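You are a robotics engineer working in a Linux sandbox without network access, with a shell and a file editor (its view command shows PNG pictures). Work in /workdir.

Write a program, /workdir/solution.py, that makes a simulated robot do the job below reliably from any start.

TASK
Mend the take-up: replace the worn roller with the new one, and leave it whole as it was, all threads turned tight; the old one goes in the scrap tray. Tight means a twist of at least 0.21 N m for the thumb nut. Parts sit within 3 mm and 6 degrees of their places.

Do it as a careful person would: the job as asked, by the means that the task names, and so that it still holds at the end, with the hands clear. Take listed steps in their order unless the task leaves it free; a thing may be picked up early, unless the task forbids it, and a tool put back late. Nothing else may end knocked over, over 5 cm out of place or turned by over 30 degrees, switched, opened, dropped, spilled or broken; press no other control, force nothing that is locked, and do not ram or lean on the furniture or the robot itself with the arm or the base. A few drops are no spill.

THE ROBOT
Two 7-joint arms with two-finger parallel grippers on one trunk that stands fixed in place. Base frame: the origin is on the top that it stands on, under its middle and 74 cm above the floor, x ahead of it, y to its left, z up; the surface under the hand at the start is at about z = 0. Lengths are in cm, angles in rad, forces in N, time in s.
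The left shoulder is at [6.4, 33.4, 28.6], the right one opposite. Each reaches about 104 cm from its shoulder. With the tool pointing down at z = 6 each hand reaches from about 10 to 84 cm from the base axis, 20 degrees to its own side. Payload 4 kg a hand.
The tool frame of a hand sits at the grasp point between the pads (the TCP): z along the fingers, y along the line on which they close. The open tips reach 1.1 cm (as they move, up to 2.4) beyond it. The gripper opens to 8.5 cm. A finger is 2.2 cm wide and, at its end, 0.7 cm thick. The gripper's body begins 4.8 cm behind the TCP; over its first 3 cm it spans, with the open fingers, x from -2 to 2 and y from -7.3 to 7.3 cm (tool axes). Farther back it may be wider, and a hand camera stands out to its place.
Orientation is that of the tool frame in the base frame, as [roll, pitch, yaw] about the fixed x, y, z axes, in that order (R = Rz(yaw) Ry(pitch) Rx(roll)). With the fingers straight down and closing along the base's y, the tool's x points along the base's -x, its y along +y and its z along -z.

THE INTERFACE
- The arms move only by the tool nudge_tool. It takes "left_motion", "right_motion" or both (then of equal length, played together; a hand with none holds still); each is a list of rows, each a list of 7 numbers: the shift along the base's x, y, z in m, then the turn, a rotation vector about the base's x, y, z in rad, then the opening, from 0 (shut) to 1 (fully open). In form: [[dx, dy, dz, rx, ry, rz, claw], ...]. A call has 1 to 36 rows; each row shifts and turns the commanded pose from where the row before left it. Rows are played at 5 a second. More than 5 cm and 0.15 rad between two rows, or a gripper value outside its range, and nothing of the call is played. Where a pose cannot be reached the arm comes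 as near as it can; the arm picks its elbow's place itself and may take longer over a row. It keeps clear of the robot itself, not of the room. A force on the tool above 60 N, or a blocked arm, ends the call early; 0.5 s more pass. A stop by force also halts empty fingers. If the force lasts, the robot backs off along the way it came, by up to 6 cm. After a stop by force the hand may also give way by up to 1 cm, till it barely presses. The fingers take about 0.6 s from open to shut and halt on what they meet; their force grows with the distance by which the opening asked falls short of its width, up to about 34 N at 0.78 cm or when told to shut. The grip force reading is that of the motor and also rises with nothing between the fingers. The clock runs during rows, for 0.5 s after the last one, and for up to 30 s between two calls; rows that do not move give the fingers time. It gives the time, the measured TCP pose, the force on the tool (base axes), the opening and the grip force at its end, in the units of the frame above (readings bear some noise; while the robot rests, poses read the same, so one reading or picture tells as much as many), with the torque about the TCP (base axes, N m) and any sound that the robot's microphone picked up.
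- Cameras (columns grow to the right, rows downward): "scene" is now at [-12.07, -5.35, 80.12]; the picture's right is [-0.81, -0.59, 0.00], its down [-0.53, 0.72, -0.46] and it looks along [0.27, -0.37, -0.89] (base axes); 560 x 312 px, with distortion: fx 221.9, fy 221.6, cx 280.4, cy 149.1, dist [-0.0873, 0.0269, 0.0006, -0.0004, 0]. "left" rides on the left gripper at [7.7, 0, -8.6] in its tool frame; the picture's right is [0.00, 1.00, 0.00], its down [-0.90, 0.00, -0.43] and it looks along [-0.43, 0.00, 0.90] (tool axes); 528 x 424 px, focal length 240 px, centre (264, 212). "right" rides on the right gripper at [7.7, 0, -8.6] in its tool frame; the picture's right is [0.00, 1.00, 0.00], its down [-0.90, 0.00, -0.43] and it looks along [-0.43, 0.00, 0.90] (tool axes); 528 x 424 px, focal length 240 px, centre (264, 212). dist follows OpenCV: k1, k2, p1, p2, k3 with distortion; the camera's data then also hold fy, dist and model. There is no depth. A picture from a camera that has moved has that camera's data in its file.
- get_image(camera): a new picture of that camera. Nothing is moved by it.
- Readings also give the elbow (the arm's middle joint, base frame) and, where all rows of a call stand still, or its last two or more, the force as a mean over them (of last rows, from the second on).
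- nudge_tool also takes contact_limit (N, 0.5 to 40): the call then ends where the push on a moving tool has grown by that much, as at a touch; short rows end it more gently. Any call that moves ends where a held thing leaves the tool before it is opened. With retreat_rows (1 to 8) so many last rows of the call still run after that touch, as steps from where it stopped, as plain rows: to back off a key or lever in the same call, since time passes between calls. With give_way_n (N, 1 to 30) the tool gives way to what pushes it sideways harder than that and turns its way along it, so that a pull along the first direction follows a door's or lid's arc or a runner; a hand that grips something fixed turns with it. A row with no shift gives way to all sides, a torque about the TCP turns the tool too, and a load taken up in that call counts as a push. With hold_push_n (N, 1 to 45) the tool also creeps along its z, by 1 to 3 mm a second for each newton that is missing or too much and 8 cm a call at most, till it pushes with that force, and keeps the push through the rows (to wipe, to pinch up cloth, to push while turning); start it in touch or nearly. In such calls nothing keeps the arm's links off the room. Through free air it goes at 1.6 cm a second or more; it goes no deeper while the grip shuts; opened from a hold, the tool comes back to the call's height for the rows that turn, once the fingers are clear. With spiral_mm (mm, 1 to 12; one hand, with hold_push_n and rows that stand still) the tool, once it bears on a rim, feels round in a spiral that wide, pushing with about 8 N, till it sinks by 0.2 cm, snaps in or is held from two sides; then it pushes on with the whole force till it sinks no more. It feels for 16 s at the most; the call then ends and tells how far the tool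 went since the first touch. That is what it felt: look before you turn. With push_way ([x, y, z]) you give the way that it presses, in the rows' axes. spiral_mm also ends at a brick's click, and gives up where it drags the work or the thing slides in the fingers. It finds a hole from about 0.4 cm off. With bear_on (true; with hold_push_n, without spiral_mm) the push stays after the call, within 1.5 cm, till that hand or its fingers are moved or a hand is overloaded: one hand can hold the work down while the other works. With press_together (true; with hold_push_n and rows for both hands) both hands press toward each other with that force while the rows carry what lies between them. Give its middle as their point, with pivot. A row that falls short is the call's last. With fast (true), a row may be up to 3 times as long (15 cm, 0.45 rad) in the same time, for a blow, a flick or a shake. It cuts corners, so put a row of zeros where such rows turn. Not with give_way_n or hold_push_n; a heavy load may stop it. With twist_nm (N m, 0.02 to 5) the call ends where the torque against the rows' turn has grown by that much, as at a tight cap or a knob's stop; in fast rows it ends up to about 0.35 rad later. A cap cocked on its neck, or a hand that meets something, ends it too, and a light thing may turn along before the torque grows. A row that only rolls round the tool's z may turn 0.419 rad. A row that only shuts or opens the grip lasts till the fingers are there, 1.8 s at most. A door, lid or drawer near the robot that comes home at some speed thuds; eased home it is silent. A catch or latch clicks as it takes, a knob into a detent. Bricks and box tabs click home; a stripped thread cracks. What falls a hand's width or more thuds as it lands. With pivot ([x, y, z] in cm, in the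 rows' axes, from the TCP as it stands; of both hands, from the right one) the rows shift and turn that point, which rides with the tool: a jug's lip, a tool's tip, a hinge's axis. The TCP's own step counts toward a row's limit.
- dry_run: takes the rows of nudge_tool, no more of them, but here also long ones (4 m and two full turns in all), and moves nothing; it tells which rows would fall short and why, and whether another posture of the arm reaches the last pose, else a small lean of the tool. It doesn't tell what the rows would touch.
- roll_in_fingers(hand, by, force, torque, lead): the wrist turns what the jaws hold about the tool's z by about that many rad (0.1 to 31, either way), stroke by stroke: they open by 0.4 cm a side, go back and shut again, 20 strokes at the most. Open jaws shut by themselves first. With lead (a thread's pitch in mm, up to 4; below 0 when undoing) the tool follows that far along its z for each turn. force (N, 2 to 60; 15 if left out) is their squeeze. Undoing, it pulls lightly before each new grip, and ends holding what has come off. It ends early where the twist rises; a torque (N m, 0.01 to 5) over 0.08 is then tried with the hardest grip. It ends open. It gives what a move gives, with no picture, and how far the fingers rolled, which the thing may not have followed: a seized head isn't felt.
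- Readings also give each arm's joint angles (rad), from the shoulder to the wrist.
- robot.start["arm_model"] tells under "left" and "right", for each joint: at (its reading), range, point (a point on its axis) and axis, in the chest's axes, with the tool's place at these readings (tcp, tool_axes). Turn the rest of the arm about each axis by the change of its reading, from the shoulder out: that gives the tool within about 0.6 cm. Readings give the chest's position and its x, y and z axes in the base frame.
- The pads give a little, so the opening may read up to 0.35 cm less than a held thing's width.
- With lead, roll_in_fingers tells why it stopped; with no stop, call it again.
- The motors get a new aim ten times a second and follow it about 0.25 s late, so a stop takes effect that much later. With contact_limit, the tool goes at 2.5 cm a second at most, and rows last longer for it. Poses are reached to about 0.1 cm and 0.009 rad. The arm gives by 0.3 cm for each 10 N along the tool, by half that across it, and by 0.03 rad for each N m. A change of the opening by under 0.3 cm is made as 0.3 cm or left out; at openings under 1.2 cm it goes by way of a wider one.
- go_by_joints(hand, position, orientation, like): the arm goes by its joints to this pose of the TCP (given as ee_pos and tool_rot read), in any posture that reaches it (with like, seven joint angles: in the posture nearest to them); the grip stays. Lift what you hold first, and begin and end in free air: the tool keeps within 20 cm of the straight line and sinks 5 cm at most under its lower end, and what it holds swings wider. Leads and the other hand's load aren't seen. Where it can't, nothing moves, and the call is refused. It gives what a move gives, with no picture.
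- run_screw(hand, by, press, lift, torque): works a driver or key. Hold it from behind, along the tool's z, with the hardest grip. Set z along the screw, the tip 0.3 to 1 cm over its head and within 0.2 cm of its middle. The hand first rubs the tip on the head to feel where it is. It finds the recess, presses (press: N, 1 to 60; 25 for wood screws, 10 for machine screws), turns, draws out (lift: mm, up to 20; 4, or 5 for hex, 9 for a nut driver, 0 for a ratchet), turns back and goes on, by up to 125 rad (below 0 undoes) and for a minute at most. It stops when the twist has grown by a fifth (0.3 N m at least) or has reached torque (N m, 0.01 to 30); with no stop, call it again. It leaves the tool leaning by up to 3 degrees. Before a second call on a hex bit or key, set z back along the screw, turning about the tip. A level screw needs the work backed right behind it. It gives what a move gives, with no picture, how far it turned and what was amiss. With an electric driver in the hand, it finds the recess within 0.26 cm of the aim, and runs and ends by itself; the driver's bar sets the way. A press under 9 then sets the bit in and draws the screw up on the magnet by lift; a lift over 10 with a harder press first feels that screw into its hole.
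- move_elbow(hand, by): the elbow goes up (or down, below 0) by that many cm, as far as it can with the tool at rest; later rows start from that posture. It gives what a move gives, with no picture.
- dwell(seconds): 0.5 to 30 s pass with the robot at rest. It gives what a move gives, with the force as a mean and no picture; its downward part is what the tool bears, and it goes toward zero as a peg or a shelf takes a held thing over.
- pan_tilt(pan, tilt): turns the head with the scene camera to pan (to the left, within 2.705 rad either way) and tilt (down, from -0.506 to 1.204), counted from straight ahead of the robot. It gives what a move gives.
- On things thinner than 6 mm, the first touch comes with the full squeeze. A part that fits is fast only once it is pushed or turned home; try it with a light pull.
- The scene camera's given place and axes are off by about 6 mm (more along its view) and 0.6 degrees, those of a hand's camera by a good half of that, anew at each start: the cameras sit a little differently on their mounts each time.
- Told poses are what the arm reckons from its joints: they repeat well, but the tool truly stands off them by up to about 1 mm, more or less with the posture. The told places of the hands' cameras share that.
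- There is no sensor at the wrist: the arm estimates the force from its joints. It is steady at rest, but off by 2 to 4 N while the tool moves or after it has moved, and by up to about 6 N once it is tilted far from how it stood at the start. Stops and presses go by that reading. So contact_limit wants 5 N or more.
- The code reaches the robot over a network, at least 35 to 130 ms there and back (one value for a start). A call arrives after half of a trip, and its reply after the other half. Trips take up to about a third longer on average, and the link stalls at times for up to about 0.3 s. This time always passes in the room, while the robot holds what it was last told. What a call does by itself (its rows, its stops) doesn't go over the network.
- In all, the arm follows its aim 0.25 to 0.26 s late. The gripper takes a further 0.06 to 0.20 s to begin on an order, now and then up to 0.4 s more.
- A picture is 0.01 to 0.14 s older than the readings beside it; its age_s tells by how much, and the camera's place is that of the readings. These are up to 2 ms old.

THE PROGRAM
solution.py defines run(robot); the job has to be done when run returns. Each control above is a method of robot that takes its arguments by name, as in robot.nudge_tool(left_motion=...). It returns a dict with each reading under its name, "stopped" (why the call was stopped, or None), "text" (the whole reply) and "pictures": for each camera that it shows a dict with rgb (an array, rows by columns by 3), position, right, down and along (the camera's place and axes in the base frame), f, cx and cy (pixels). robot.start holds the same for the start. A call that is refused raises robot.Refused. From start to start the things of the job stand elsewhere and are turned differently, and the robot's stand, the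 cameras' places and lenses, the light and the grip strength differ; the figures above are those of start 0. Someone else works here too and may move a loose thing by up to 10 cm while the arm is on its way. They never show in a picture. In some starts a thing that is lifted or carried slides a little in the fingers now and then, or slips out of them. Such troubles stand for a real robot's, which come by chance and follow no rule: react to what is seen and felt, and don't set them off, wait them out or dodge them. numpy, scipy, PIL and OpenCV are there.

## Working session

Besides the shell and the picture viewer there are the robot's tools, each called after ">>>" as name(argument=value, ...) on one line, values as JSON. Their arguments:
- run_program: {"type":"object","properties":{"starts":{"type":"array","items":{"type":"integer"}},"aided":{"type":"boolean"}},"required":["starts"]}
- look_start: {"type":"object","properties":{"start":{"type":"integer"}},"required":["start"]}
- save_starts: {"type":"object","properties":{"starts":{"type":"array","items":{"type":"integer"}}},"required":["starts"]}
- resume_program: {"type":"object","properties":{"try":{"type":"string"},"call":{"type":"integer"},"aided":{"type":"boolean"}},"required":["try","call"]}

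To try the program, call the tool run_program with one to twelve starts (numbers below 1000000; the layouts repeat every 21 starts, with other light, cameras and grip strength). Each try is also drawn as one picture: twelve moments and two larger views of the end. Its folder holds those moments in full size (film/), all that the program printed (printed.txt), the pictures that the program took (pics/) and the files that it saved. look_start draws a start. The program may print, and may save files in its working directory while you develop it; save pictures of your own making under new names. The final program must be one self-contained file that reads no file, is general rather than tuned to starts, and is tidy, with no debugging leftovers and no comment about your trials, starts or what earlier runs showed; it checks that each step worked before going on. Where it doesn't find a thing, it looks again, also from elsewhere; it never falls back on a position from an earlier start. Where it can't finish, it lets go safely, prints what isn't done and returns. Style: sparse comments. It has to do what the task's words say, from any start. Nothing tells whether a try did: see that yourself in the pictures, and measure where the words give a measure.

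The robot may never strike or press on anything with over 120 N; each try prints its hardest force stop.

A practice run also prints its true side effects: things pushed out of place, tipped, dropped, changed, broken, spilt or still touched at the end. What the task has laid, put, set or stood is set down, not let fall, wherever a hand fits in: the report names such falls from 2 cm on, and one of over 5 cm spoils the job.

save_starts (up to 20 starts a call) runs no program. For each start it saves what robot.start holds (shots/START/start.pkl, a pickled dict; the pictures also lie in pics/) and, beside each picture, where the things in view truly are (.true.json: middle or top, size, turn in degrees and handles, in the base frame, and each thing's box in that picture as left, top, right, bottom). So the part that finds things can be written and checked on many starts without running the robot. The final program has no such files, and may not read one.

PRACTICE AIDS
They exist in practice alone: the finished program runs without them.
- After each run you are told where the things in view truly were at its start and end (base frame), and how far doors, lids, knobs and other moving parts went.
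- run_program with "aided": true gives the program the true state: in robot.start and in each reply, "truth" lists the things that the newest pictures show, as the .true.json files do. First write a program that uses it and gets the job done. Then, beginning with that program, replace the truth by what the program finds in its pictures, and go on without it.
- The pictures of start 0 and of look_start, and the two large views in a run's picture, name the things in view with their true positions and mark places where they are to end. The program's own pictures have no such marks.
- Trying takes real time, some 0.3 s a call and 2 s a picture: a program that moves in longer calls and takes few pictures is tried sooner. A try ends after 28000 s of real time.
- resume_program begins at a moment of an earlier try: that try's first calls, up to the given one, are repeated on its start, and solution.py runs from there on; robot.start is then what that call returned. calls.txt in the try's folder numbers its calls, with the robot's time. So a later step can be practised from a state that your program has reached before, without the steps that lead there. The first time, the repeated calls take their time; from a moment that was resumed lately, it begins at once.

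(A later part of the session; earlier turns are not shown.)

>>> run_program(starts=[1,3,4,5,6,7,8,9,10,11,12,13], aided=true)

```text
start 1: the program ran to its end; ended at 93 s after 67 calls; force stops 0; side effects: none; picture: runs/014_start1/film.png
truly, at the start (base frame, cm): take-up frame middle [8.8, -15.3, 6.5], turned -60.0 degrees; new roller middle [32.6, -40.2, 2.1], turned -53.0 degrees; steel roller middle [8.8, -15.3, 7.9], turned -60.0 degrees; bridge bar middle [8.8, -15.3, 10.7], turned -60.0 degrees; thumb nut middle [5.1, -8.7, 12.4], turned -60.0 degrees; thumb nut middle [12.5, -21.8, 12.4], turned -60.0 degrees; worn roller middle [8.8, -15.3, 3.7], turned -60.0 degrees; scrap tray top [47.2, -39.0, 0.4], turned -45.0 degrees; take-up leaflet middle [36.6, -3.3, 13.3], turned -47.0 degrees; scrap tray middle [47.2, -39.0, 1.4], turned -45.0 degrees
truly, at the end (base frame, cm): take-up frame middle [8.8, -15.3, 6.5], turned -60.0 degrees; new roller middle [32.7, -40.1, 2.1], turned -53.0 degrees; steel roller middle [8.8, -15.3, 7.9], turned -60.0 degrees; bridge bar middle [8.8, -15.3, 10.7], turned -60.0 degrees; thumb nut middle [5.1, -8.7, 12.4], turned -60.0 degrees; thumb nut middle [12.5, -21.8, 12.4], turned -60.0 degrees; worn roller middle [8.8, -15.3, 3.7], turned -60.0 degrees; scrap tray top [47.2, -39.0, 0.4], turned -45.0 degrees; take-up leaflet middle [36.6, -3.3, 13.3], turned -47.0 degrees; scrap tray middle [47.2, -39.0, 1.4], turned -45.0 degrees
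grasp [0. 0.] [ 0.169  0.286  0.541  2.339 -0.276  0.574 -0.335] pred elbow [[ 17. -36.  69.]] [ 18.1 -31.6  68.9]
width 3.75 44.1
  dz 10 3.75 [-0.  0.  0.] -53.0 0
  dz 10 3.75 [-0.   0.1  0. ] -53.0 0
  dz 1 3.75 [ 0.   0.  -0.1] -53.0 0
   STOP 23.2 stopped in row 6 (right hand): the force on the tool changed by as much as was asked; the commanded pose now lies on the row's line, as far along as the tool got []
frame True [ 1.74   0.543  0.358  1.578 -0.211  1.059 -0.276] pred elbow [[ 7. 12. 65.]] [ 2.93 11.3  64.49]
OFF left 1.2884874853874209 [-0.05287377 -0.04778882 -0.02872787] [ 1.192  0.222  0.869  1.464 -0.103  1.503 -0.304] [10.29 24.21 69.49]
OFF2 left 1.2764795337176393 [-0.05484236 -0.04981726 -0.02862426] [ 1.192  0.222  0.869  1.466 -0.101  1.503 -0.304]
grasp [0. 0.] [ 0.229  0.293  0.599  2.339 -0.293  0.578 -0.328] pred elbow [[ 17. -36.  69.]] [ 18.28 -30.79  68.8 ]
width 3.75 43.3
  dz 10 3.75 [ 0.  0. -0.] -53.0 0
  dz 10 3.75 [ 0.1 -0.  -0. ] -53.0 0
  dz 1 3.75 [ 0. -0.  0.] -53.0 1
   STOP 60.7 stopped in row 7 (right hand): the force on the tool changed by as much as was asked; the commanded pose now lies on the row's line, as far along as the tool got []
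grasp [0. 0.] [ 0.244  0.295  0.625  2.342 -0.314  0.581 -0.293] pred elbow [[ 17. -36.  69.]] [ 18.4  -30.59  68.71]
width 3.75 43.9
  dz 10 3.75 [-0.  0.  0.] -53.0 0
  dz 10 3.75 [-0. -0.  0.] -53.0 0
  dz 1 3.75 [-0.  -0.1  0. ] -53.0 0
   STOP 87.3 stopped in row 7 (right hand): the force on the tool changed by as much as was asked; the commanded pose now lies on the row's line, as far along as the tool got []

start 3: the program ran to its end; ended at 94 s after 67 calls; force stops 0; side effects: none; picture: runs/014_start3/film.png
truly, at the start (base frame, cm): take-up frame middle [12.5, -17.0, 6.5], turned -17.0 degrees; new roller middle [25.0, -54.7, 2.1], turned -37.0 degrees; steel roller middle [12.5, -17.0, 7.9], turned -17.0 degrees; bridge bar middle [12.5, -17.0, 10.7], turned -17.0 degrees; thumb nut middle [5.3, -14.7, 12.4], turned -17.0 degrees; thumb nut middle [19.7, -19.2, 12.4], turned -17.0 degrees; worn roller middle [12.5, -17.0, 3.7], turned -17.0 degrees; scrap tray top [47.2, -39.0, 0.4], turned -45.0 degrees; take-up leaflet middle [48.5, -5.9, 13.3], turned -50.0 degrees; scrap tray middle [47.2, -39.0, 1.4], turned -45.0 degrees
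truly, at the end (base frame, cm): take-up frame middle [12.5, -17.0, 6.5], turned -17.0 degrees; new roller middle [25.1, -54.8, 2.1], turned -37.0 degrees; steel roller middle [12.5, -17.0, 7.9], turned -17.0 degrees; bridge bar middle [12.5, -17.0, 10.7], turned -17.0 degrees; thumb nut middle [5.3, -14.7, 12.4], turned -17.0 degrees; thumb nut middle [19.7, -19.2, 12.4], turned -17.0 degrees; worn roller middle [12.5, -17.0, 3.7], turned -17.0 degrees; scrap tray top [47.2, -39.0, 0.4], turned -45.0 degrees; take-up leaflet middle [48.5, -5.9, 13.3], turned -50.0 degrees; scrap tray middle [47.2, -39.0, 1.4], turned -45.0 degrees
grasp [0. 0.] [-0.726  0.29   0.161  2.29  -0.087  0.569  0.307] pred elbow [[ 14. -42.  69.]] [ 14.69 -41.5   68.88]
width 3.81 37.9
  dz 10 3.74 [ 0. -0. -0.] -37.0 0
  dz 10 3.74 [-0.  0. -0.] -37.0 0
  dz 1 3.74 [-0.  0. -0.] -37.0 0
frame True [ 1.695  0.59   0.412  1.508 -0.248  1.098 -0.934] pred elbow [[ 9. 10. 64.]] [ 3.69  9.5  63.4 ]
OFF left 1.2215154522149942 [-0.05191529 -0.05166878 -0.02464726] [ 1.091  0.201  0.728  1.464 -0.066  1.496 -0.346] [10.71 25.5  69.68]
OFF2 left 1.2188519188154063 [-0.05186382 -0.05172089 -0.02664637] [ 1.091  0.201  0.728  1.464 -0.068  1.496 -0.346]
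grasp [0. 0.] [-0.674  0.291  0.216  2.288 -0.103  0.571  0.325] pred elbow [[ 14. -42.  69.]] [ 15.18 -41.09  68.79]
width 3.81 37.5
  dz 10 3.74 [-0.1 -0.   0. ] -37.0 0
  dz 10 3.74 [-0.1 -0.1 -0. ] -37.0 0
  dz 1 3.74 [-0.1 -0.1  0. ] -37.0 0
grasp [0. 0.] [-0.656  0.288  0.25   2.295 -0.136  0.569  0.367] pred elbow [[ 14. -42.  69.]] [ 15.19 -40.81  68.89]
width 3.74 37.8
  dz 10 3.74 [ 0.  0. -0.] -37.0 0
  dz 10 3.74 [-0.  0. -0.] -37.0 0
  dz 1 3.74 [-0. -0. -0.] -37.0 1
   STOP 88.3 stopped in row 6 (right hand): the force on the tool changed by as much as was asked; the commanded pose now lies on the row's line, as far along as the tool got []

start 4: the program ran to its end; ended at 86 s after 62 calls; force stops 0; side effects: none; picture: runs/014_start4/film.png
truly, at the start (base frame, cm): take-up frame middle [13.3, -16.7, 6.5], turned -16.0 degrees; new roller middle [38.0, -45.9, 2.1], turned -32.0 degrees; steel roller middle [13.3, -16.7, 7.9], turned -16.0 degrees; bridge bar middle [13.3, -16.7, 10.7], turned -16.0 degrees; thumb nut middle [6.1, -14.7, 12.4], turned -16.0 degrees; thumb nut middle [20.5, -18.8, 12.4], turned -16.0 degrees; scrap tray top [47.2, -39.0, 0.4], turned -45.0 degrees; take-up leaflet middle [51.6, -16.9, 13.3], turned -43.0 degrees; scrap tray middle [47.2, -39.0, 1.4], turned -45.0 degrees
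truly, at the end (base frame, cm): take-up frame middle [13.3, -16.7, 6.5], turned -16.0 degrees; new roller middle [38.5, -46.2, 2.1], turned -30.0 degrees; steel roller middle [13.3, -16.7, 7.9], turned -16.0 degrees; bridge bar middle [13.3, -16.7, 10.7], turned -16.0 degrees; thumb nut middle [6.1, -14.7, 12.4], turned -16.0 degrees; thumb nut middle [20.5, -18.8, 12.4], turned -16.0 degrees; worn roller middle [13.3, -16.7, 3.7], turned -16.0 degrees; scrap tray top [47.2, -39.0, 0.4], turned -45.0 degrees; scrap tray middle [47.2, -39.0, 1.4], turned -45.0 degrees; take-up leaflet middle [51.6, -16.9, 13.3], turned -43.0 degrees
grasp [0. 0.] [-0.559  0.396 -0.223  2.114  0.143  0.646 -0.319] pred elbow [[ 21. -39.  68.]] [ 19.4  -41.99  67.51]
width 3.76 38.5
  dz 10 3.76 [0.  0.1 0.1] -32.0 4
  dz 10 3.76 [0.1 0.1 0.1] -32.0 4
  dz 1 3.76 [-0.   0.2  0.1] -32.0 4
   STOP 23.4 stopped in row 6 (right hand): the force on the tool changed by as much as was asked; the commanded pose now lies on the row's line, as far along as the tool got []
frame True [ 1.672  0.581  0.4    1.52  -0.243  1.087 -0.941] pred elbow [[ 9. 11. 64.]] [ 4.19  9.81 63.61]
OFF left 1.2738524247337277 [-0.05388157 -0.04583112 -0.02975874] [ 1.07   0.204  0.705  1.457 -0.066  1.504 -0.344] [10.91 25.48 69.71]
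OFF2 left 1.2466755792907789 [-0.0558492  -0.04786055 -0.0296561 ] [ 1.072  0.204  0.705  1.457 -0.065  1.503 -0.346]
grasp [0. 0.] [-0.553  0.4   -0.208  2.112  0.134  0.642 -0.305] pred elbow [[ 21. -39.  68.]] [ 19.52 -42.01  67.39]
width 3.76 38.3
  dz 10 3.76 [ 0.  -0.1  0. ] -32.0 0
  dz 10 3.76 [-0.  0. -0.] -32.0 0
  dz 1 3.76 [ 0. -0.  0.] -32.0 0
   STOP 61.9 stopped in row 7 (right hand): the force on the tool changed by as much as was asked; the commanded pose now lies on the row's line, as far along as the tool got []
grasp [0. 0.] [-0.552  0.407 -0.209  2.098  0.134  0.661 -0.304] pred elbow [[ 21. -39.  67.]] [ 19.8  -42.1   67.29]
width 3.76 38.5
  dz 10 3.76 [0. 0. 0.] -32.0 0
   STOP 80.8 stopped in row 6 (right hand): the held thing left the tool; the commanded pose is now the measured one []
   MOVED 83.5 new roller ([38.1, -46.1, 2.1], -32.0) -> [38.5, -46.2, 2.1] -30.0 0

start 5: the program ran to its end; ended at 97 s after 67 calls; force stops 0; side effects: none; picture: runs/014_start5/film.png
truly, at the start (base frame, cm): take-up frame middle [14.5, -19.7, 6.5], turned -65.0 degrees; new roller middle [31.3, -46.5, 2.1], turned -20.0 degrees; steel roller middle [14.5, -19.7, 7.9], turned -65.0 degrees; bridge bar middle [14.5, -19.7, 10.7], turned -65.0 degrees; thumb nut middle [11.4, -12.9, 12.4], turned -65.0 degrees; thumb nut middle [17.6, -26.5, 12.4], turned -65.0 degrees; worn roller middle [14.5, -19.7, 3.7], turned -65.0 degrees; scrap tray top [47.2, -39.0, 0.4], turned -45.0 degrees; take-up leaflet middle [48.0, -5.5, 13.3], turned -39.0 degrees; scrap tray middle [47.2, -39.0, 1.4], turned -45.0 degrees
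truly, at the end (base frame, cm): take-up frame middle [14.5, -19.7, 6.5], turned -65.0 degrees; new roller middle [31.4, -46.6, 2.1], turned -20.0 degrees; steel roller middle [14.5, -19.7, 7.9], turned -65.0 degrees; bridge bar middle [14.5, -19.7, 10.7], turned -65.0 degrees; thumb nut middle [11.4, -12.9, 12.4], turned -65.0 degrees; thumb nut middle [17.6, -26.5, 12.4], turned -65.0 degrees; worn roller middle [14.5, -19.7, 3.7], turned -65.0 degrees; scrap tray top [47.2, -39.0, 0.4], turned -45.0 degrees; take-up leaflet middle [48.0, -5.5, 13.3], turned -39.0 degrees; scrap tray middle [47.2, -39.0, 1.4], turned -45.0 degrees
grasp [0. 0.] [-0.262  0.29   0.283  2.297 -0.145  0.576  0.311] pred elbow [[ 17. -39.  69.]] [ 17.6  -36.71  68.91]
width 3.81 30.1
  dz 10 3.81 [-0.1  0.  -0. ] -20.0 0
  dz 10 3.81 [-0.1  0.   0. ] -20.0 0
  dz 1 3.81 [-0.1  0.  -0.1] -20.0 0
   STOP 25.2 stopped in row 6 (right hand): the force on the tool changed by as much as was asked; the commanded pose now lies on the row's line, as far along as the tool got []
frame True [ 1.602  0.646  0.335  1.386 -0.218  1.147 -0.106] pred elbow [[10.  8. 62.]] [ 5.78  7.51 62.09]
OFF left 1.2479583326377524 [-0.05886856 -0.04396634 -0.03170391] [ 1.15   0.222  0.817  1.456 -0.093  1.51  -0.311] [10.6  24.41 69.52]
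OFF2 left 1.232598880414872 [-0.05878902 -0.0460246  -0.03364291] [ 1.15   0.222  0.817  1.457 -0.091  1.506 -0.311]
grasp [0. 0.] [-0.257  0.291  0.29   2.297 -0.145  0.574  0.312] pred elbow [[ 17. -39.  69.]] [ 17.7  -36.72  68.79]
width 3.81 29.4
  dz 10 3.81 [-0.1  0.   0.1] -20.0 0
  dz 10 3.81 [-0.   0.1  0. ] -20.0 0
  dz 1 3.81 [ 0.  -0.   0.1] -20.0 0
   STOP 62.4 stopped in row 6 (right hand): the force on the tool changed by as much as was asked; the commanded pose now lies on the row's line, as far along as the tool got []
grasp [0. 0.] [-0.248  0.29   0.295  2.297 -0.141  0.571  0.3  ] pred elbow [[ 17. -39.  69.]] [ 17.71 -36.51  68.9 ]
width 3.78 29.6
  dz 10 3.78 [-0.  0.  0.] -20.0 0
  dz 10 3.78 [-0.   0.1  0. ] -19.0 0
  dz 1 3.78 [ 0.   0.1 -0.1] -20.0 0
   STOP 90.6 stopped in row 6 (right hand): the force on the tool changed by as much as was asked; the commanded pose now lies on the row's line, as far along as the tool got []

start 6: the program ran to its end; ended at 92 s after 67 calls; force stops 0; side effects: none; picture: runs/014_start6/film.png
truly, at the start (base frame, cm): take-up frame middle [12.8, -19.1, 6.5], turned -56.0 degrees; new roller middle [20.9, -42.7, 2.1], turned -65.0 degrees; steel roller middle [12.8, -19.1, 7.9], turned -56.0 degrees; bridge bar middle [12.8, -19.1, 10.7], turned -56.0 degrees; thumb nut middle [8.6, -12.9, 12.4], turned -56.0 degrees; thumb nut middle [17.0, -25.3, 12.4], turned -56.0 degrees; worn roller middle [12.8, -19.1, 3.7], turned -56.0 degrees; scrap tray top [47.2, -39.0, 0.4], turned -45.0 degrees; take-up leaflet middle [51.6, -18.4, 13.3], turned -48.0 degrees; scrap tray middle [47.2, -39.0, 1.4], turned -45.0 degrees
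truly, at the end (base frame, cm): take-up frame middle [12.8, -19.1, 6.5], turned -56.0 degrees; new roller middle [20.9, -42.7, 2.1], turned -64.0 degrees; steel roller middle [12.8, -19.1, 7.9], turned -56.0 degrees; bridge bar middle [12.8, -19.1, 10.7], turned -56.0 degrees; thumb nut middle [8.6, -12.9, 12.4], turned -56.0 degrees; thumb nut middle [17.0, -25.3, 12.4], turned -56.0 degrees; worn roller middle [12.8, -19.1, 3.7], turned -56.0 degrees; scrap tray top [47.2, -39.0, 0.4], turned -45.0 degrees; scrap tray middle [47.2, -39.0, 1.4], turned -45.0 degrees
grasp [  0. -24.] [-0.686  0.445  0.215  2.215 -0.237  0.918 -0.051] pred elbow [[ 18. -47.  67.]] [ 19.81 -45.    66.51]
width 3.8 36.6
  dz 10 3.8 [0. 0. 0.] -65.0 0
  dz 10 3.8 [ 0. -0. -0.] -65.0 0
  dz 1 3.8 [-0.  -0.1 -0. ] -65.0 0
   STOP 23.4 stopped in row 6 (right hand): the force on the tool changed by as much as was asked; the commanded pose now lies on the row's line, as far along as the tool got []
frame True [ 1.655  0.63   0.365  1.422 -0.232  1.131 -0.272] pred elbow [[ 9.  9. 63.]] [ 4.5   7.99 62.39]
OFF left 1.2952219886953729 [-0.05502196 -0.04370898 -0.02479406] [ 1.155  0.222  0.824  1.457 -0.096  1.508 -0.316] [10.6  24.49 69.51]
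OFF2 left 1.2688183479127366 [-0.05498172 -0.04670801 -0.02471009] [ 1.155  0.22   0.824  1.457 -0.094  1.508 -0.318]
grasp [  0. -24.] [-0.646  0.443  0.257  2.218 -0.253  0.923 -0.042] pred elbow [[ 18. -46.  67.]] [ 20.2  -44.4   66.51]
width 3.8 36.4
  dz 10 3.8 [ 0.  -0.  -0.1] -65.0 0
  dz 10 3.8 [ 0.  0. -0.] -65.0 0
  dz 1 3.8 [ 0.1  0.  -0.1] -65.0 0
   STOP 59.9 stopped in row 7 (right hand): the force on the tool changed by as much as was asked; the commanded pose now lies on the row's line, as far along as the tool got []
grasp [  0. -24.] [-0.632  0.449  0.284  2.217 -0.264  0.925 -0.017] pred elbow [[ 18. -46.  67.]] [ 20.49 -44.3   66.39]
width 3.8 36.6
  dz 10 3.8 [-0.   0.1  0. ] -65.0 0
  dz 10 3.8 [-0.  0. -0.] -65.0 0
  dz 1 3.8 [-0.1 -0.  -0. ] -65.0 0
   STOP 86.7 stopped in row 6 (right hand): the force on the tool changed by as much as was asked; the commanded pose now lies on the row's line, as far along as the tool got []

start 7: the program ran to its end; ended at 90 s after 67 calls; force stops 0; side effects: none; picture: runs/014_start7/film.png
truly, at the start (base frame, cm): take-up frame middle [10.0, -15.5, 6.5], turned -65.0 degrees; new roller middle [18.3, -47.8, 2.1], turned -27.0 degrees; steel roller middle [10.0, -15.5, 7.9], turned -65.0 degrees; bridge bar middle [10.0, -15.5, 10.7], turned -65.0 degrees; thumb nut middle [6.8, -8.7, 12.4], turned -65.0 degrees; thumb nut middle [13.2, -22.3, 12.4], turned -65.0 degrees; worn roller middle [10.0, -15.5, 3.7], turned -65.0 degrees; scrap tray top [47.2, -39.0, 0.4], turned -45.0 degrees; take-up leaflet middle [44.4, -4.1, 13.3], turned -38.0 degrees; scrap tray middle [47.2, -39.0, 1.4], turned -45.0 degrees
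truly, at the end (base frame, cm): take-up frame middle [10.0, -15.5, 6.5], turned -65.0 degrees; new roller middle [18.5, -47.9, 2.1], turned -27.0 degrees; steel roller middle [10.0, -15.5, 7.9], turned -65.0 degrees; bridge bar middle [10.0, -15.5, 10.7], turned -65.0 degrees; thumb nut middle [6.8, -8.7, 12.4], turned -65.0 degrees; thumb nut middle [13.2, -22.3, 12.4], turned -65.0 degrees; worn roller middle [10.0, -15.5, 3.7], turned -65.0 degrees; scrap tray top [47.2, -39.0, 0.4], turned -45.0 degrees; take-up leaflet middle [44.4, -4.1, 13.3], turned -38.0 degrees; scrap tray middle [47.2, -39.0, 1.4], turned -45.0 degrees
grasp [  0. -12.] [-0.412  0.293  0.419  2.363 -0.063  0.709  0.408] pred elbow [[ 15. -41.  69.]] [ 17.11 -38.5   68.8 ]
width 3.76 43.8
  dz 10 3.76 [ 0.   0.  -0.1] -27.0 0
  dz 10 3.76 [-0. -0.  0.] -27.0 0
  dz 1 3.76 [ 0.1  0.  -0. ] -27.0 0
   STOP 23.7 stopped in row 7 (right hand): the force on the tool changed by as much as was asked; the commanded pose now lies on the row's line, as far along as the tool got []
frame True [ 1.688  0.543  0.311  1.571 -0.182  1.058 -0.195] pred elbow [[ 8. 12. 65.]] [ 3.99 11.21 64.51]
OFF left 1.2397177098033252 [-0.05386325 -0.05174796 -0.02659487] [ 1.162  0.218  0.829  1.463 -0.094  1.499 -0.316] [10.5  24.52 69.6 ]
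OFF2 left 1.2413299319681272 [-0.05187826 -0.0507212  -0.0266729 ] [ 1.162  0.218  0.829  1.463 -0.094  1.501 -0.316]
grasp [  0. -12.] [-0.415  0.295  0.426  2.356 -0.075  0.714  0.429] pred elbow [[ 15. -41.  69.]] [ 17.21 -38.58  68.81]
width 3.76 43.7
  dz 10 3.76 [ 0. -0.  0.] -27.0 0
  dz 10 3.76 [-0.1 -0.1  0. ] -27.0 0
  dz 1 3.76 [-0. -0. -0.] -27.0 0
   STOP 58.8 stopped in row 6 (right hand): the force on the tool changed by as much as was asked; the commanded pose now lies on the row's line, as far along as the tool got []
grasp [  0. -12.] [-0.403  0.297  0.445  2.354 -0.089  0.712  0.44 ] pred elbow [[ 15. -41.  69.]] [ 17.29 -38.5   68.71]
width 3.76 44.0
  dz 10 3.76 [-0.   0.   0.1] -27.0 0
  dz 10 3.76 [-0.1  0.1 -0. ] -27.0 0
  dz 1 3.76 [-0.1  0.1  0. ] -27.0 0
   STOP 84.9 stopped in row 6 (right hand): the force on the tool changed by as much as was asked; the commanded pose now lies on the row's line, as far along as the tool got []

start 8: the program ran to its end; ended at 129 s after 70 calls; force stops 0; side effects: none; picture: runs/014_start8/film.png
truly, at the start (base frame, cm): take-up frame middle [14.5, 6.1, 6.5], turned -72.0 degrees; new roller middle [4.9, -13.9, 2.1], turned -109.0 degrees; steel roller middle [14.5, 6.1, 7.9], turned -72.0 degrees; bridge bar middle [14.5, 6.1, 10.7], turned -72.0 degrees; thumb nut middle [12.2, 13.3, 12.4], turned -72.0 degrees; thumb nut middle [16.8, -1.0, 12.4], turned -72.0 degrees; worn roller middle [14.5, 6.1, 3.7], turned -72.0 degrees; scrap tray top [25.8, -31.0, 0.4], turned -90.0 degrees; take-up leaflet middle [52.1, -0.7, 13.3], turned -89.0 degrees; scrap tray middle [25.8, -31.0, 1.4], turned -90.0 degrees
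truly, at the end (base frame, cm): take-up frame middle [14.5, 6.1, 6.5], turned -72.0 degrees; new roller middle [5.3, -13.9, 2.1], turned -109.0 degrees; steel roller middle [14.5, 6.1, 7.9], turned -72.0 degrees; bridge bar middle [14.5, 6.1, 10.7], turned -72.0 degrees; thumb nut middle [12.2, 13.3, 12.4], turned -72.0 degrees; thumb nut middle [16.8, -1.0, 12.4], turned -72.0 degrees; worn roller middle [14.5, 6.1, 3.7], turned -72.0 degrees; scrap tray top [25.8, -31.0, 0.4], turned -90.0 degrees; take-up leaflet middle [52.1, -0.7, 13.3], turned -89.0 degrees
grasp [12. 12.] [ 1.141  0.515 -0.841  2.244  0.494  0.92   2.009] pred elbow [[  3. -18.  68.]] [ 15.09 -14.9   65.5 ]
width 3.72 31.8
  dz 10 3.72 [-0.  -0.1  0. ] -109.0 0
  dz 10 3.72 [ 0.  -0.1 -0. ] -109.0 0
  dz 1 3.72 [-0.  -0.1  0. ] -109.0 0
   STOP 22.8 stopped in row 7 (right hand): the force on the tool changed by as much as was asked; the commanded pose now lies on the row's line, as far along as the tool got []
frame True [ 0.925  0.433 -0.592  1.84   0.291  0.958 -2.899] pred elbow [[  9. -18.  68.]] [ 16.89 -19.59  66.89]
grasp [12. 12.] [ 0.939  0.737 -1.232  2.241  0.735  1.107  1.681] pred elbow [[  3. -19.  68.]] [ 23.21 -11.1   60.23]
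width 3.72 32.0
  dz 10 3.72 [-0.  -0.1  0.1] -108.0 0
  dz 10 3.72 [-0.  -0.2 -0. ] -108.0 0
  dz 1 3.72 [-0.1 -0.1 -0. ] -108.0 0
   STOP 71.1 stopped in row 7 (right hand): the force on the tool changed by as much as was asked; the commanded pose now lies on the row's line, as far along as the tool got []
grasp [12. 12.] [ 0.934  0.705 -1.194  2.241  0.703  1.077  1.737] pred elbow [[  3. -18.  68.]] [ 22.69 -12.01  60.99]
width 3.72 31.4
  dz 10 3.72 [ 0.1 -0.1  0. ] -109.0 0
  dz 10 3.72 [ 0.1 -0.1  0.1] -109.0 0
  dz 1 3.72 [ 0.1 -0.1  0. ] -109.0 0
   STOP 115.0 stopped in row 7 (right hand): the force on the tool changed by as much as was asked; the commanded pose now lies on the row's line, as far along as the tool got []

start 9: the program ran to its end; ended at 92 s after 67 calls; force stops 0; side effects: none; picture: runs/014_start9/film.png
truly, at the start (base frame, cm): take-up frame middle [14.8, -18.3, 6.5], turned -35.0 degrees; new roller middle [29.5, -49.3, 2.1], turned -33.0 degrees; steel roller middle [14.8, -18.3, 7.9], turned -35.0 degrees; bridge bar middle [14.8, -18.3, 10.7], turned -35.0 degrees; thumb nut middle [8.7, -14.0, 12.4], turned -35.0 degrees; thumb nut middle [20.9, -22.7, 12.4], turned -35.0 degrees; scrap tray top [47.2, -39.0, 0.4], turned -45.0 degrees; take-up leaflet middle [43.3, -7.5, 13.3], turned -38.0 degrees; scrap tray middle [47.2, -39.0, 1.4], turned -45.0 degrees
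truly, at the end (base frame, cm): take-up frame middle [14.8, -18.3, 6.5], turned -35.0 degrees; new roller middle [29.6, -49.5, 2.1], turned -33.0 degrees; steel roller middle [14.8, -18.3, 7.9], turned -35.0 degrees; bridge bar middle [14.8, -18.3, 10.7], turned -35.0 degrees; thumb nut middle [8.7, -14.0, 12.4], turned -35.0 degrees; thumb nut middle [20.9, -22.7, 12.4], turned -35.0 degrees; worn roller middle [14.8, -18.3, 3.7], turned -35.0 degrees; scrap tray top [47.2, -39.0, 0.4], turned -45.0 degrees; take-up leaflet middle [43.3, -7.5, 13.3], turned -38.0 degrees; scrap tray middle [47.2, -39.0, 1.4], turned -45.0 degrees
grasp [0. 0.] [-0.213  0.3    0.489  2.307 -0.253  0.581  0.321] pred elbow [[ 16. -40.  69.]] [ 18.32 -36.31  68.7 ]
width 3.75 35.9
  dz 10 3.75 [-0.1  0.  -0. ] -33.0 0
  dz 10 3.75 [-0.1  0.   0. ] -33.0 0
  dz 1 3.75 [0.  0.1 0. ] -33.0 0
   STOP 23.4 stopped in row 7 (right hand): the force on the tool changed by as much as was asked; the commanded pose now lies on the row's line, as far along as the tool got []
frame True [ 1.672  0.63   0.461  1.447 -0.293  1.131 -0.55 ] pred elbow [[10.  9. 63.]] [ 4.11  7.99 62.4 ]
OFF left 1.1991663771137004 [-0.05684894 -0.0478756  -0.0296323 ] [ 1.154  0.218  0.817  1.456 -0.089  1.508 -0.316] [10.57 24.49 69.6 ]
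OFF2 left 1.1991663771137004 [-0.05684894 -0.0478756  -0.0296323 ] [ 1.154  0.218  0.817  1.456 -0.089  1.508 -0.316]
grasp [0. 0.] [-0.157  0.305  0.562  2.309 -0.288  0.588  0.363] pred elbow [[ 16. -40.  69.]] [ 18.7  -35.7   68.59]
width 3.75 35.7
  dz 10 3.75 [-0. -0.  0.] -33.0 0
  dz 10 3.75 [ 0.1 -0.  -0. ] -33.0 0
  dz 1 3.75 [ 0.1 -0.  -0.1] -33.0 0
grasp [0. 0.] [-0.126  0.314  0.599  2.309 -0.316  0.592  0.38 ] pred elbow [[ 16. -40.  69.]] [ 19.21 -35.3   68.51]
width 3.75 35.3
  dz 10 3.75 [0.1 0.1 0. ] -33.0 0
  dz 10 3.75 [ 0.  0. -0.] -33.0 0
  dz 1 3.75 [ 0.1 -0.   0. ] -33.0 0
   STOP 87.2 stopped in row 7 (right hand): the force on the tool changed by as much as was asked; the commanded pose now lies on the row's line, as far along as the tool got []

start 10: the program ran to its end; ended at 94 s after 67 calls; force stops 0; side effects: none; picture: runs/014_start10/film.png
truly, at the start (base frame, cm): take-up frame middle [14.4, -17.7, 6.5], turned -76.0 degrees; new roller middle [26.6, -34.4, 2.1], turned -7.0 degrees; steel roller middle [14.4, -17.7, 7.9], turned -76.0 degrees; bridge bar middle [14.4, -17.7, 10.7], turned -76.0 degrees; thumb nut middle [12.6, -10.4, 12.4], turned -76.0 degrees; thumb nut middle [16.3, -25.0, 12.4], turned -76.0 degrees; worn roller middle [14.4, -17.7, 3.7], turned -76.0 degrees; scrap tray top [47.2, -39.0, 0.4], turned -45.0 degrees; take-up leaflet middle [51.6, -14.7, 13.3], turned -40.0 degrees; scrap tray middle [47.2, -39.0, 1.4], turned -45.0 degrees
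truly, at the end (base frame, cm): take-up frame middle [14.4, -17.7, 6.5], turned -76.0 degrees; new roller middle [26.6, -34.6, 2.1], turned -7.0 degrees; steel roller middle [14.4, -17.7, 7.9], turned -76.0 degrees; bridge bar middle [14.4, -17.7, 10.7], turned -76.0 degrees; thumb nut middle [12.6, -10.4, 12.4], turned -76.0 degrees; thumb nut middle [16.3, -25.0, 12.4], turned -76.0 degrees; worn roller middle [14.4, -17.7, 3.7], turned -76.0 degrees; scrap tray top [47.2, -39.0, 0.4], turned -45.0 degrees; scrap tray middle [47.2, -39.0, 1.4], turned -45.0 degrees; take-up leaflet middle [51.6, -14.7, 13.3], turned -40.0 degrees
grasp [  0. -12.] [ 0.216  0.323  0.386  2.306 -0.169  0.754  0.175] pred elbow [[ 19. -34.  69.]] [ 19.41 -30.61  68.41]
width 3.82 36.7
  dz 10 3.82 [0. 0. 0.] -7.0 0
  dz 10 3.82 [ 0.1 -0.   0. ] -7.0 0
  dz 1 3.82 [-0.  0.  0.] -7.0 0
   STOP 25.3 stopped in row 6 (right hand): the force on the tool changed by as much as was asked; the commanded pose now lies on the row's line, as far along as the tool got []
frame True [ 1.58   0.602  0.291  1.463 -0.183  1.107  0.072] pred elbow [[10. 10. 63.]] [ 6.39  9.03 63.2 ]
OFF left 1.1402192771568123 [-0.05671775 -0.04998892 -0.03357231] [ 1.11   0.209  0.757  1.457 -0.073  1.504 -0.328] [10.7  25.08 69.61]
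OFF2 left 1.145163743750212 [-0.05671775 -0.04998892 -0.03357231] [ 1.11   0.209  0.757  1.457 -0.073  1.504 -0.328]
grasp [  0. -12.] [ 0.237  0.325  0.403  2.306 -0.162  0.754  0.164] pred elbow [[ 19. -34.  69.]] [ 19.41 -30.42  68.4 ]
width 3.82 36.8
  dz 10 3.82 [ 0.  -0.1  0. ] -7.0 0
  dz 10 3.82 [-0. -0.  0.] -7.0 0
  dz 1 3.82 [-0.  0. -0.] -7.0 0
   STOP 61.1 stopped in row 6 (right hand): the force on the tool changed by as much as was asked; the commanded pose now lies on the row's line, as far along as the tool got []
grasp [  0. -12.] [ 0.232  0.323  0.4    2.311 -0.168  0.747  0.171] pred elbow [[ 19. -34.  69.]] [ 19.4  -30.38  68.42]
width 3.82 37.0
  dz 10 3.82 [ 0.  -0.1 -0. ] -7.0 0
  dz 10 3.82 [-0.  0.  0.] -7.0 0
  dz 1 3.82 [-0.  0. -0.] -7.0 0

start 11: the program ran to its end; ended at 98 s after 67 calls; force stops 0; side effects: none; picture: runs/014_start11/film.png
truly, at the start (base frame, cm): take-up frame middle [15.0, -19.7, 6.5], turned -49.0 degrees; new roller middle [22.7, -42.8, 2.1], turned -26.0 degrees; steel roller middle [15.0, -19.7, 7.9], turned -49.0 degrees; bridge bar middle [15.0, -19.7, 10.7], turned -49.0 degrees; thumb nut middle [10.1, -14.0, 12.4], turned -49.0 degrees; thumb nut middle [19.9, -25.4, 12.4], turned -49.0 degrees; worn roller middle [15.0, -19.7, 3.7], turned -49.0 degrees; scrap tray top [47.2, -39.0, 0.4], turned -45.0 degrees; take-up leaflet middle [45.1, -4.8, 13.3], turned -48.0 degrees; scrap tray middle [47.2, -39.0, 1.4], turned -45.0 degrees
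truly, at the end (base frame, cm): take-up frame middle [15.0, -19.7, 6.5], turned -49.0 degrees; new roller middle [22.7, -42.8, 2.1], turned -26.0 degrees; steel roller middle [15.0, -19.7, 7.9], turned -49.0 degrees; bridge bar middle [15.0, -19.7, 10.7], turned -49.0 degrees; thumb nut middle [10.1, -14.0, 12.4], turned -49.0 degrees; thumb nut middle [19.9, -25.4, 12.4], turned -49.0 degrees; worn roller middle [15.0, -19.7, 3.7], turned -49.0 degrees; scrap tray top [47.2, -39.0, 0.4], turned -45.0 degrees; take-up leaflet middle [45.1, -4.8, 13.3], turned -48.0 degrees; scrap tray middle [47.2, -39.0, 1.4], turned -45.0 degrees
grasp [  0. -12.] [-0.386  0.291  0.147  2.337 -0.033  0.721  0.103] pred elbow [[ 17. -39.  69.]] [ 17.1  -38.08  68.9 ]
width 3.74 40.4
  dz 10 3.74 [-0.  0.  0.] -26.0 0
  dz 10 3.74 [-0.1  0.  -0. ] -26.0 0
  dz 1 3.74 [-0.1 -0.   0. ] -26.0 0
   STOP 25.7 stopped in row 6 (right hand): the force on the tool changed by as much as was asked; the commanded pose now lies on the row's line, as far along as the tool got []
frame True [ 1.557  0.644  0.279  1.381 -0.185  1.143 -0.4  ] pred elbow [[10.  8. 62.]] [ 6.88  7.59 62.09]
OFF left 1.2041594578792287 [-0.05887395 -0.04493639 -0.03067433] [ 1.033  0.202  0.654  1.452 -0.052  1.508 -0.358] [11.11 25.7  69.7 ]
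OFF2 left 1.1891593669479281 [-0.058934   -0.04387766 -0.02870526] [ 1.033  0.202  0.654  1.452 -0.052  1.508 -0.358]
grasp [  0. -12.] [-0.387  0.29   0.164  2.342 -0.047  0.721  0.134] pred elbow [[ 17. -39.  69.]] [ 17.01 -38.1   68.89]
width 3.74 40.5
  dz 10 3.74 [ 0.  -0.1 -0. ] -26.0 0
  dz 10 3.74 [-0.1  0.  -0. ] -26.0 0
  dz 1 3.74 [ 0.  -0.1 -0. ] -26.0 0
   STOP 64.8 stopped in row 6 (right hand): the force on the tool changed by as much as was asked; the commanded pose now lies on the row's line, as far along as the tool got []
grasp [  0. -12.] [-0.354  0.29   0.188  2.344 -0.049  0.717  0.122] pred elbow [[ 17. -39.  69.]] [ 17.19 -37.69  68.91]
width 3.81 40.5
  dz 10 3.81 [-0.  -0.1  0. ] -26.0 0
  dz 10 3.81 [ 0. -0.  0.] -26.0 0
  dz 1 3.81 [-0.  -0.1  0. ] -26.0 0
   STOP 92.7 stopped in row 7 (right hand): the force on the tool changed by as much as was asked; the commanded pose now lies on the row's line, as far along as the tool got []

start 12: the program ran to its end; ended at 90 s after 67 calls; force stops 1, the hardest at 60 N; side effects: none; picture: runs/014_start12/film.png
truly, at the start (base frame, cm): take-up frame middle [14.1, -17.8, 6.5], turned -32.0 degrees; new roller middle [21.0, -48.5, 2.1], turned -62.0 degrees; steel roller middle [14.1, -17.8, 7.9], turned -32.0 degrees; bridge bar middle [14.1, -17.8, 10.7], turned -32.0 degrees; thumb nut middle [7.7, -13.9, 12.4], turned -32.0 degrees; thumb nut middle [20.5, -21.8, 12.4], turned -32.0 degrees; worn roller middle [14.1, -17.8, 3.7], turned -32.0 degrees; scrap tray top [47.2, -39.0, 0.4], turned -45.0 degrees; take-up leaflet middle [45.4, -8.4, 13.3], turned -52.0 degrees; scrap tray middle [47.2, -39.0, 1.4], turned -45.0 degrees
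truly, at the end (base frame, cm): take-up frame middle [14.1, -17.8, 6.5], turned -32.0 degrees; new roller middle [21.1, -48.6, 2.1], turned -62.0 degrees; steel roller middle [14.1, -17.8, 7.9], turned -32.0 degrees; bridge bar middle [14.1, -17.8, 10.7], turned -32.0 degrees; thumb nut middle [7.7, -13.9, 12.4], turned -32.0 degrees; thumb nut middle [20.5, -21.8, 12.4], turned -32.0 degrees; worn roller middle [14.1, -17.8, 3.7], turned -32.0 degrees; scrap tray top [47.2, -39.0, 0.4], turned -45.0 degrees; take-up leaflet middle [45.4, -8.4, 13.3], turned -52.0 degrees; scrap tray middle [47.2, -39.0, 1.4], turned -45.0 degrees
N']
OFF left 2.4227670131483987 [ 1.59254954e-03  2.22971503e-05 -2.79999941e-02] [ 1.234  0.246  0.979  1.466 -0.206  1.536 -0.234] [10.29 23.1  69.3 ]
   X 37.6 ['stops so far: 1, the hardest at 60 N']
OFF2 left 2.4659683696268258 [ 0.00356442  0.00205016 -0.02799637] [ 1.23   0.248  0.979  1.464 -0.209  1.538 -0.232]
   X 40.3 ['stops so far: 1, the hardest at 60 N']
grasp [  0. -12.] [-0.534  0.34   0.435  2.283 -0.236  0.77   0.066] pred elbow [[ 15. -43.  68.]] [ 18.   -40.8   68.21]
   X 41.1 ['stops so far: 1, the hardest at 60 N']
   X 45.0 ['stops so far: 1, the hardest at 60 N']
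   X 46.2 ['stops so far: 1, the hardest at 60 N']
width 3.74 33.8
   X 47.6 ['stops so far: 1, the hardest at 60 N']
   X 49.5 ['stops so far: 1, the hardest at 60 N']
  dz 10 3.74 [-0. -0. -0.] -62.0 0
   X 51.6 ['stops so far: 1, the hardest at 60 N']
   X 53.7 ['stops so far: 1, the hardest at 60 N']
  dz 10 3.74 [-0.1  0.   0. ] -62.0 0
   X 56.3 ['stops so far: 1, the hardest at 60 N']
  dz 1 3.74 [-0.1  0.  -0. ] -62.0 0
   STOP 58.4 stopped in row 6 (right hand): the force on the tool changed by as much as was asked; the commanded pose now lies on the row's line, as far along as the tool got []
   X 58.4 ['stops so far: 1, the hardest at 60 N']
   X 59.6 ['stops so far: 1, the hardest at 60 N']
   X 60.9 ['stops so far: 1, the hardest at 60 N']
   X 63.6 ['stops so far: 1, the hardest at 60 N']
   X 66.3 ['stops so far: 1, the hardest at 60 N']
grasp [  0. -12.] [-0.541  0.34   0.426  2.281 -0.23   0.77   0.065] pred elbow [[ 15. -43.  68.]] [ 17.9  -40.9   68.21]
   X 67.2 ['stops so far: 1, the hardest at 60 N']
   X 71.1 ['stops so far: 1, the hardest at 60 N']
   X 72.8 ['stops so far: 1, the hardest at 60 N']
width 3.74 33.6
   X 73.9 ['stops so far: 1, the hardest at 60 N']
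   X 75.9 ['stops so far: 1, the hardest at 60 N']
  dz 10 3.74 [ 0.1 -0.1 -0. ] -62.0 0
   X 78.1 ['stops so far: 1, the hardest at 60 N']
   X 80.3 ['stops so far: 1, the hardest at 60 N']
  dz 10 3.74 [-0.  -0.1  0. ] -62.0 0
   X 82.9 ['stops so far: 1, the hardest at 60 N']
  dz 1 3.74 [-0. -0.  0.] -62.0 0
   STOP 85.0 stopped in row 7 (right hand): the force on the tool changed by as much as was asked; the commanded pose now lies on the row's line, as far along as the tool got []
   X 85.0 ['stops so far: 1, the hardest at 60 N']
   X 86.2 ['stops so far: 1, the hardest at 60 N']
   X 87.6 ['stops so far: 1, the hardest at 60 N']
   X 90.3 ['stops so far: 1, the hardest at 60 N']

start 13: the program ran to its end; ended at 99 s after 67 calls; force stops 0; side effects: none; picture: runs/014_start13/film.png
truly, at the start (base frame, cm): take-up frame middle [12.8, -15.2, 6.5], turned -42.0 degrees; new roller middle [20.7, -42.6, 2.1], turned -18.0 degrees; steel roller middle [12.8, -15.2, 7.9], turned -42.0 degrees; bridge bar middle [12.8, -15.2, 10.7], turned -42.0 degrees; thumb nut middle [7.2, -10.2, 12.4], turned -42.0 degrees; thumb nut middle [18.4, -20.2, 12.4], turned -42.0 degrees; worn roller middle [12.8, -15.2, 3.7], turned -42.0 degrees; scrap tray top [47.2, -39.0, 0.4], turned -45.0 degrees; take-up leaflet middle [41.0, -5.4, 13.3], turned -40.0 degrees; scrap tray middle [47.2, -39.0, 1.4], turned -45.0 degrees
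truly, at the end (base frame, cm): take-up frame middle [12.8, -15.2, 6.5], turned -42.0 degrees; new roller middle [20.8, -42.4, 2.1], turned -18.0 degrees; steel roller middle [12.8, -15.2, 7.9], turned -42.0 degrees; bridge bar middle [12.8, -15.2, 10.7], turned -42.0 degrees; thumb nut middle [7.2, -10.2, 12.4], turned -42.0 degrees; thumb nut middle [18.4, -20.2, 12.4], turned -42.0 degrees; worn roller middle [12.8, -15.2, 3.7], turned -42.0 degrees; scrap tray top [47.2, -39.0, 0.4], turned -45.0 degrees; take-up leaflet middle [41.0, -5.4, 13.3], turned -40.0 degrees; scrap tray middle [47.2, -39.0, 1.4], turned -45.0 degrees
grasp [  0. -24.] [-0.501  0.457 -0.056  2.182  0.093  0.923  0.059] pred elbow [[ 23. -41.  66.]] [ 21.99 -42.4   66.3 ]
width 3.8 33.8
  dz 10 3.8 [-0.1 -0.1  0. ] -18.0 0
  dz 10 3.8 [-0. -0.  0.] -18.0 0
  dz 1 3.8 [-0.  -0.1 -0. ] -18.0 0
   STOP 25.5 stopped in row 6 (right hand): the force on the tool changed by as much as was asked; the commanded pose now lies on the row's line, as far along as the tool got []
frame True [ 1.716  0.559  0.447  1.573 -0.258  1.073 -0.471] pred elbow [[ 9. 12. 65.]] [ 3.41 10.61 64.1 ]
OFF left 1.1983321743156188 [-0.04966609 -0.05286857 -0.03366924] [ 1.178  0.215  0.848  1.468 -0.096  1.496 -0.305] [10.31 24.6  69.62]
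OFF2 left 1.1863389060466665 [-0.0496302  -0.05486791 -0.03361803] [ 1.178  0.215  0.848  1.468 -0.096  1.496 -0.307]
grasp [  0. -24.] [-0.513  0.452 -0.082  2.187  0.105  0.918  0.031] pred elbow [[ 22. -41.  66.]] [ 21.7  -42.5   66.41]
width 3.8 33.8
  dz 10 3.8 [0.1 0.  0. ] -18.0 0
  dz 10 3.8 [-0.  -0.  -0.1] -18.0 0
  dz 1 3.8 [ 0.   0.  -0.1] -18.0 0
   STOP 65.3 stopped in row 6 (right hand): the force on the tool changed by as much as was asked; the commanded pose now lies on the row's line, as far along as the tool got []
grasp [  0. -24.] [-0.494  0.454 -0.058  2.185  0.099  0.918  0.044] pred elbow [[ 23. -41.  66.]] [ 22.02 -42.21  66.4 ]
width 3.8 34.0
  dz 10 3.8 [ 0.  -0.1  0.1] -18.0 0
  dz 10 3.8 [-0.  -0.1  0.1] -18.0 0
  dz 1 3.8 [ 0.  -0.1 -0. ] -18.0 0
```

```bash
cd /workdir && grep -v "X [0-9]" runs/014_start12/printed.txt | head -14 | cut -c1-330; ls runs/014_start12/film runs/014_start12/pics | head -40; grep -v "X [0-9]" runs/014_start4/printed.txt | tail -3 | cut -c1-200
```

```text
grasp [  0. -12.] [-0.539  0.342  0.435  2.285 -0.239  0.775  0.072] pred elbow [[ 15. -43.  68.]] [ 17.98 -40.9   68.11]
width 3.78 33.9
  dz 10 3.78 [ 0.  -0.1 -0. ] -62.0 0
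  dz 10 3.74 [ 0.  0. -0.] -62.0 0
  dz 1 3.74 [ 0.1 -0.1 -0.1] -62.0 0
   STOP 23.3 stopped in row 6 (right hand): the force on the tool changed by as much as was asked; the commanded pose now lies on the row's line, as far along as the tool got []
frame True [ 1.777  0.644  0.616  1.471 -0.386  1.15  -0.541] pred elbow [[10. 10. 63.]] [ 1.4   7.8  61.99]
   STOP 36.6 stopped in row 14 (left hand): the force on the tool passed its limit at 60 N (the readings are from after the stop); the commanded pose is now the measured one []
OFF left 2.4227670131483987 [ 1.59254954e-03  2.22971503e-05 -2.79999941e-02] [ 1.234  0.246  0.979  1.466 -0.206  1.536 -0.234] [10.29 23.1  69.3 ]
OFF2 left 2.4659683696268258 [ 0.00356442  0.00205016 -0.02799637] [ 1.23   0.248  0.979  1.464 -0.209  1.538 -0.232]
grasp [  0. -12.] [-0.534  0.34   0.435  2.283 -0.236  0.77   0.066] pred elbow [[ 15. -43.  68.]] [ 18.   -40.8   68.21]
width 3.74 33.8
  dz 10 3.74 [-0. -0. -0.] -62.0 0
  dz 10 3.74 [-0.1  0.   0. ] -62.0 0
runs/014_start12/film:
00_0s.png
01_6s.png
02_17s.png
03_23s.png
04_37s.png
05_45s.png
06_58s.png
07_64s.png
08_78s.png
09_85s.png
10_90s.png
11_90s.png

runs/014_start12/pics:
000_left.json
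000_left.png
000_right.json
000_right.png
000_scene.json
000_scene.png
003_right.json
003_right.png
011_right.json
011_right.png
015_right.json
015_right.png
017_right.json
017_right.png
022_right.json
022_right.png
028_left.json
028_left.png
035_right.json
035_right.png
042_right.json
042_right.png
046_right.json
046_right.png
048_right.json
  dz 10 3.76 [0. 0. 0.] -32.0 0
   STOP 80.8 stopped in row 6 (right hand): the held thing left the tool; the commanded pose is now the measured one []
   MOVED 83.5 new roller ([38.1, -46.1, 2.1], -32.0) -> [38.5, -46.2, 2.1] -30.0 0
```

View /workdir/runs/014_start12/film.png

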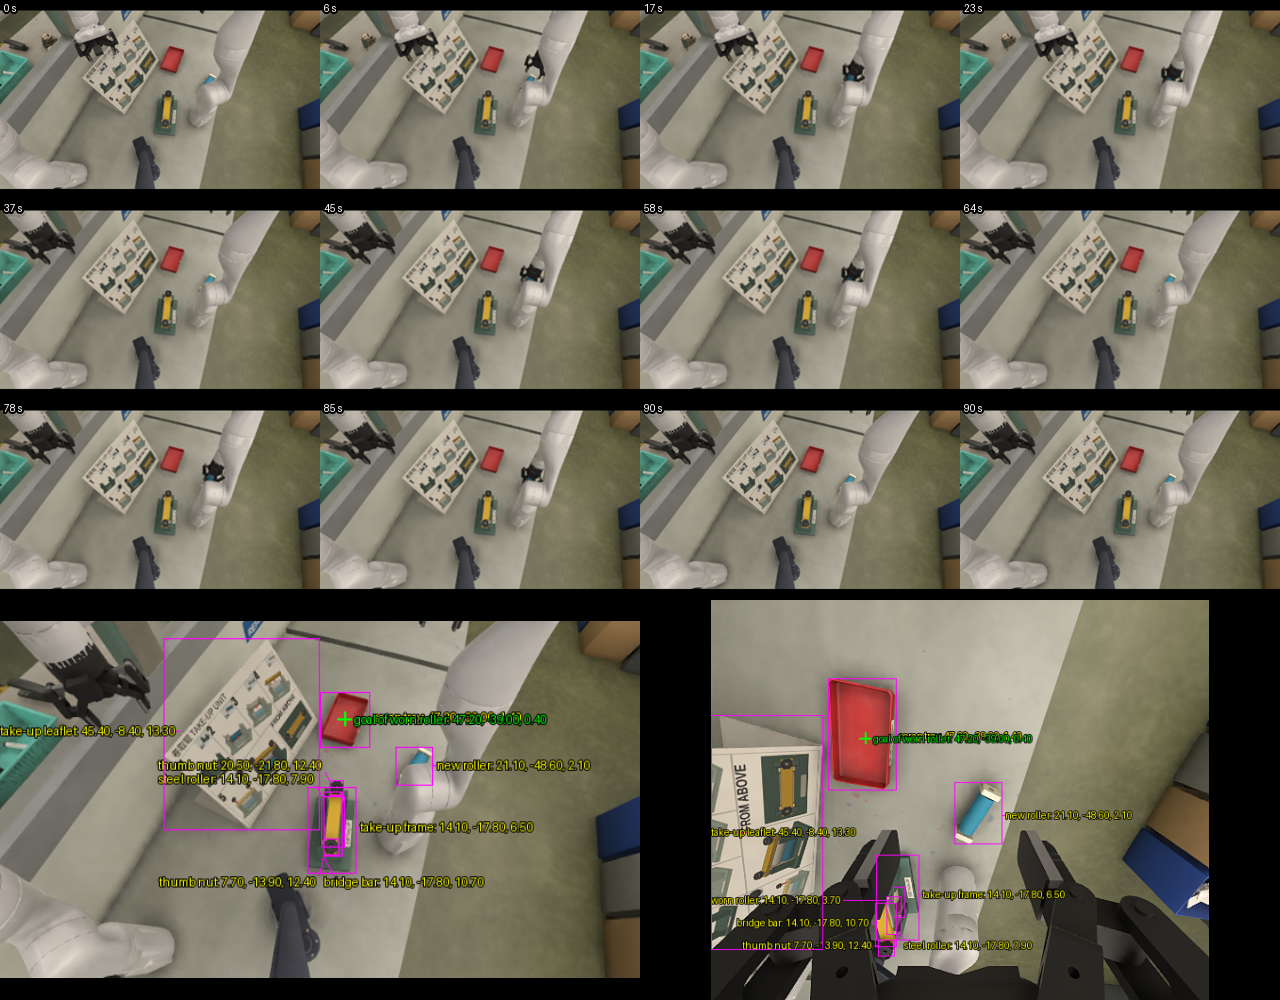

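```bash
cd /workdir && cat > dev/x2.py <<'E'
def run(robot):
    for pan,tilt in [(0.6,0.7),(0.0,0.5),(-0.6,0.5),(1.3,0.6)]:
        robot.pan_tilt(pan=pan,tilt=tilt); robot.get_image(camera='scene')
E
cp dev/x2.py solution.py
```

```text
(no output)
```

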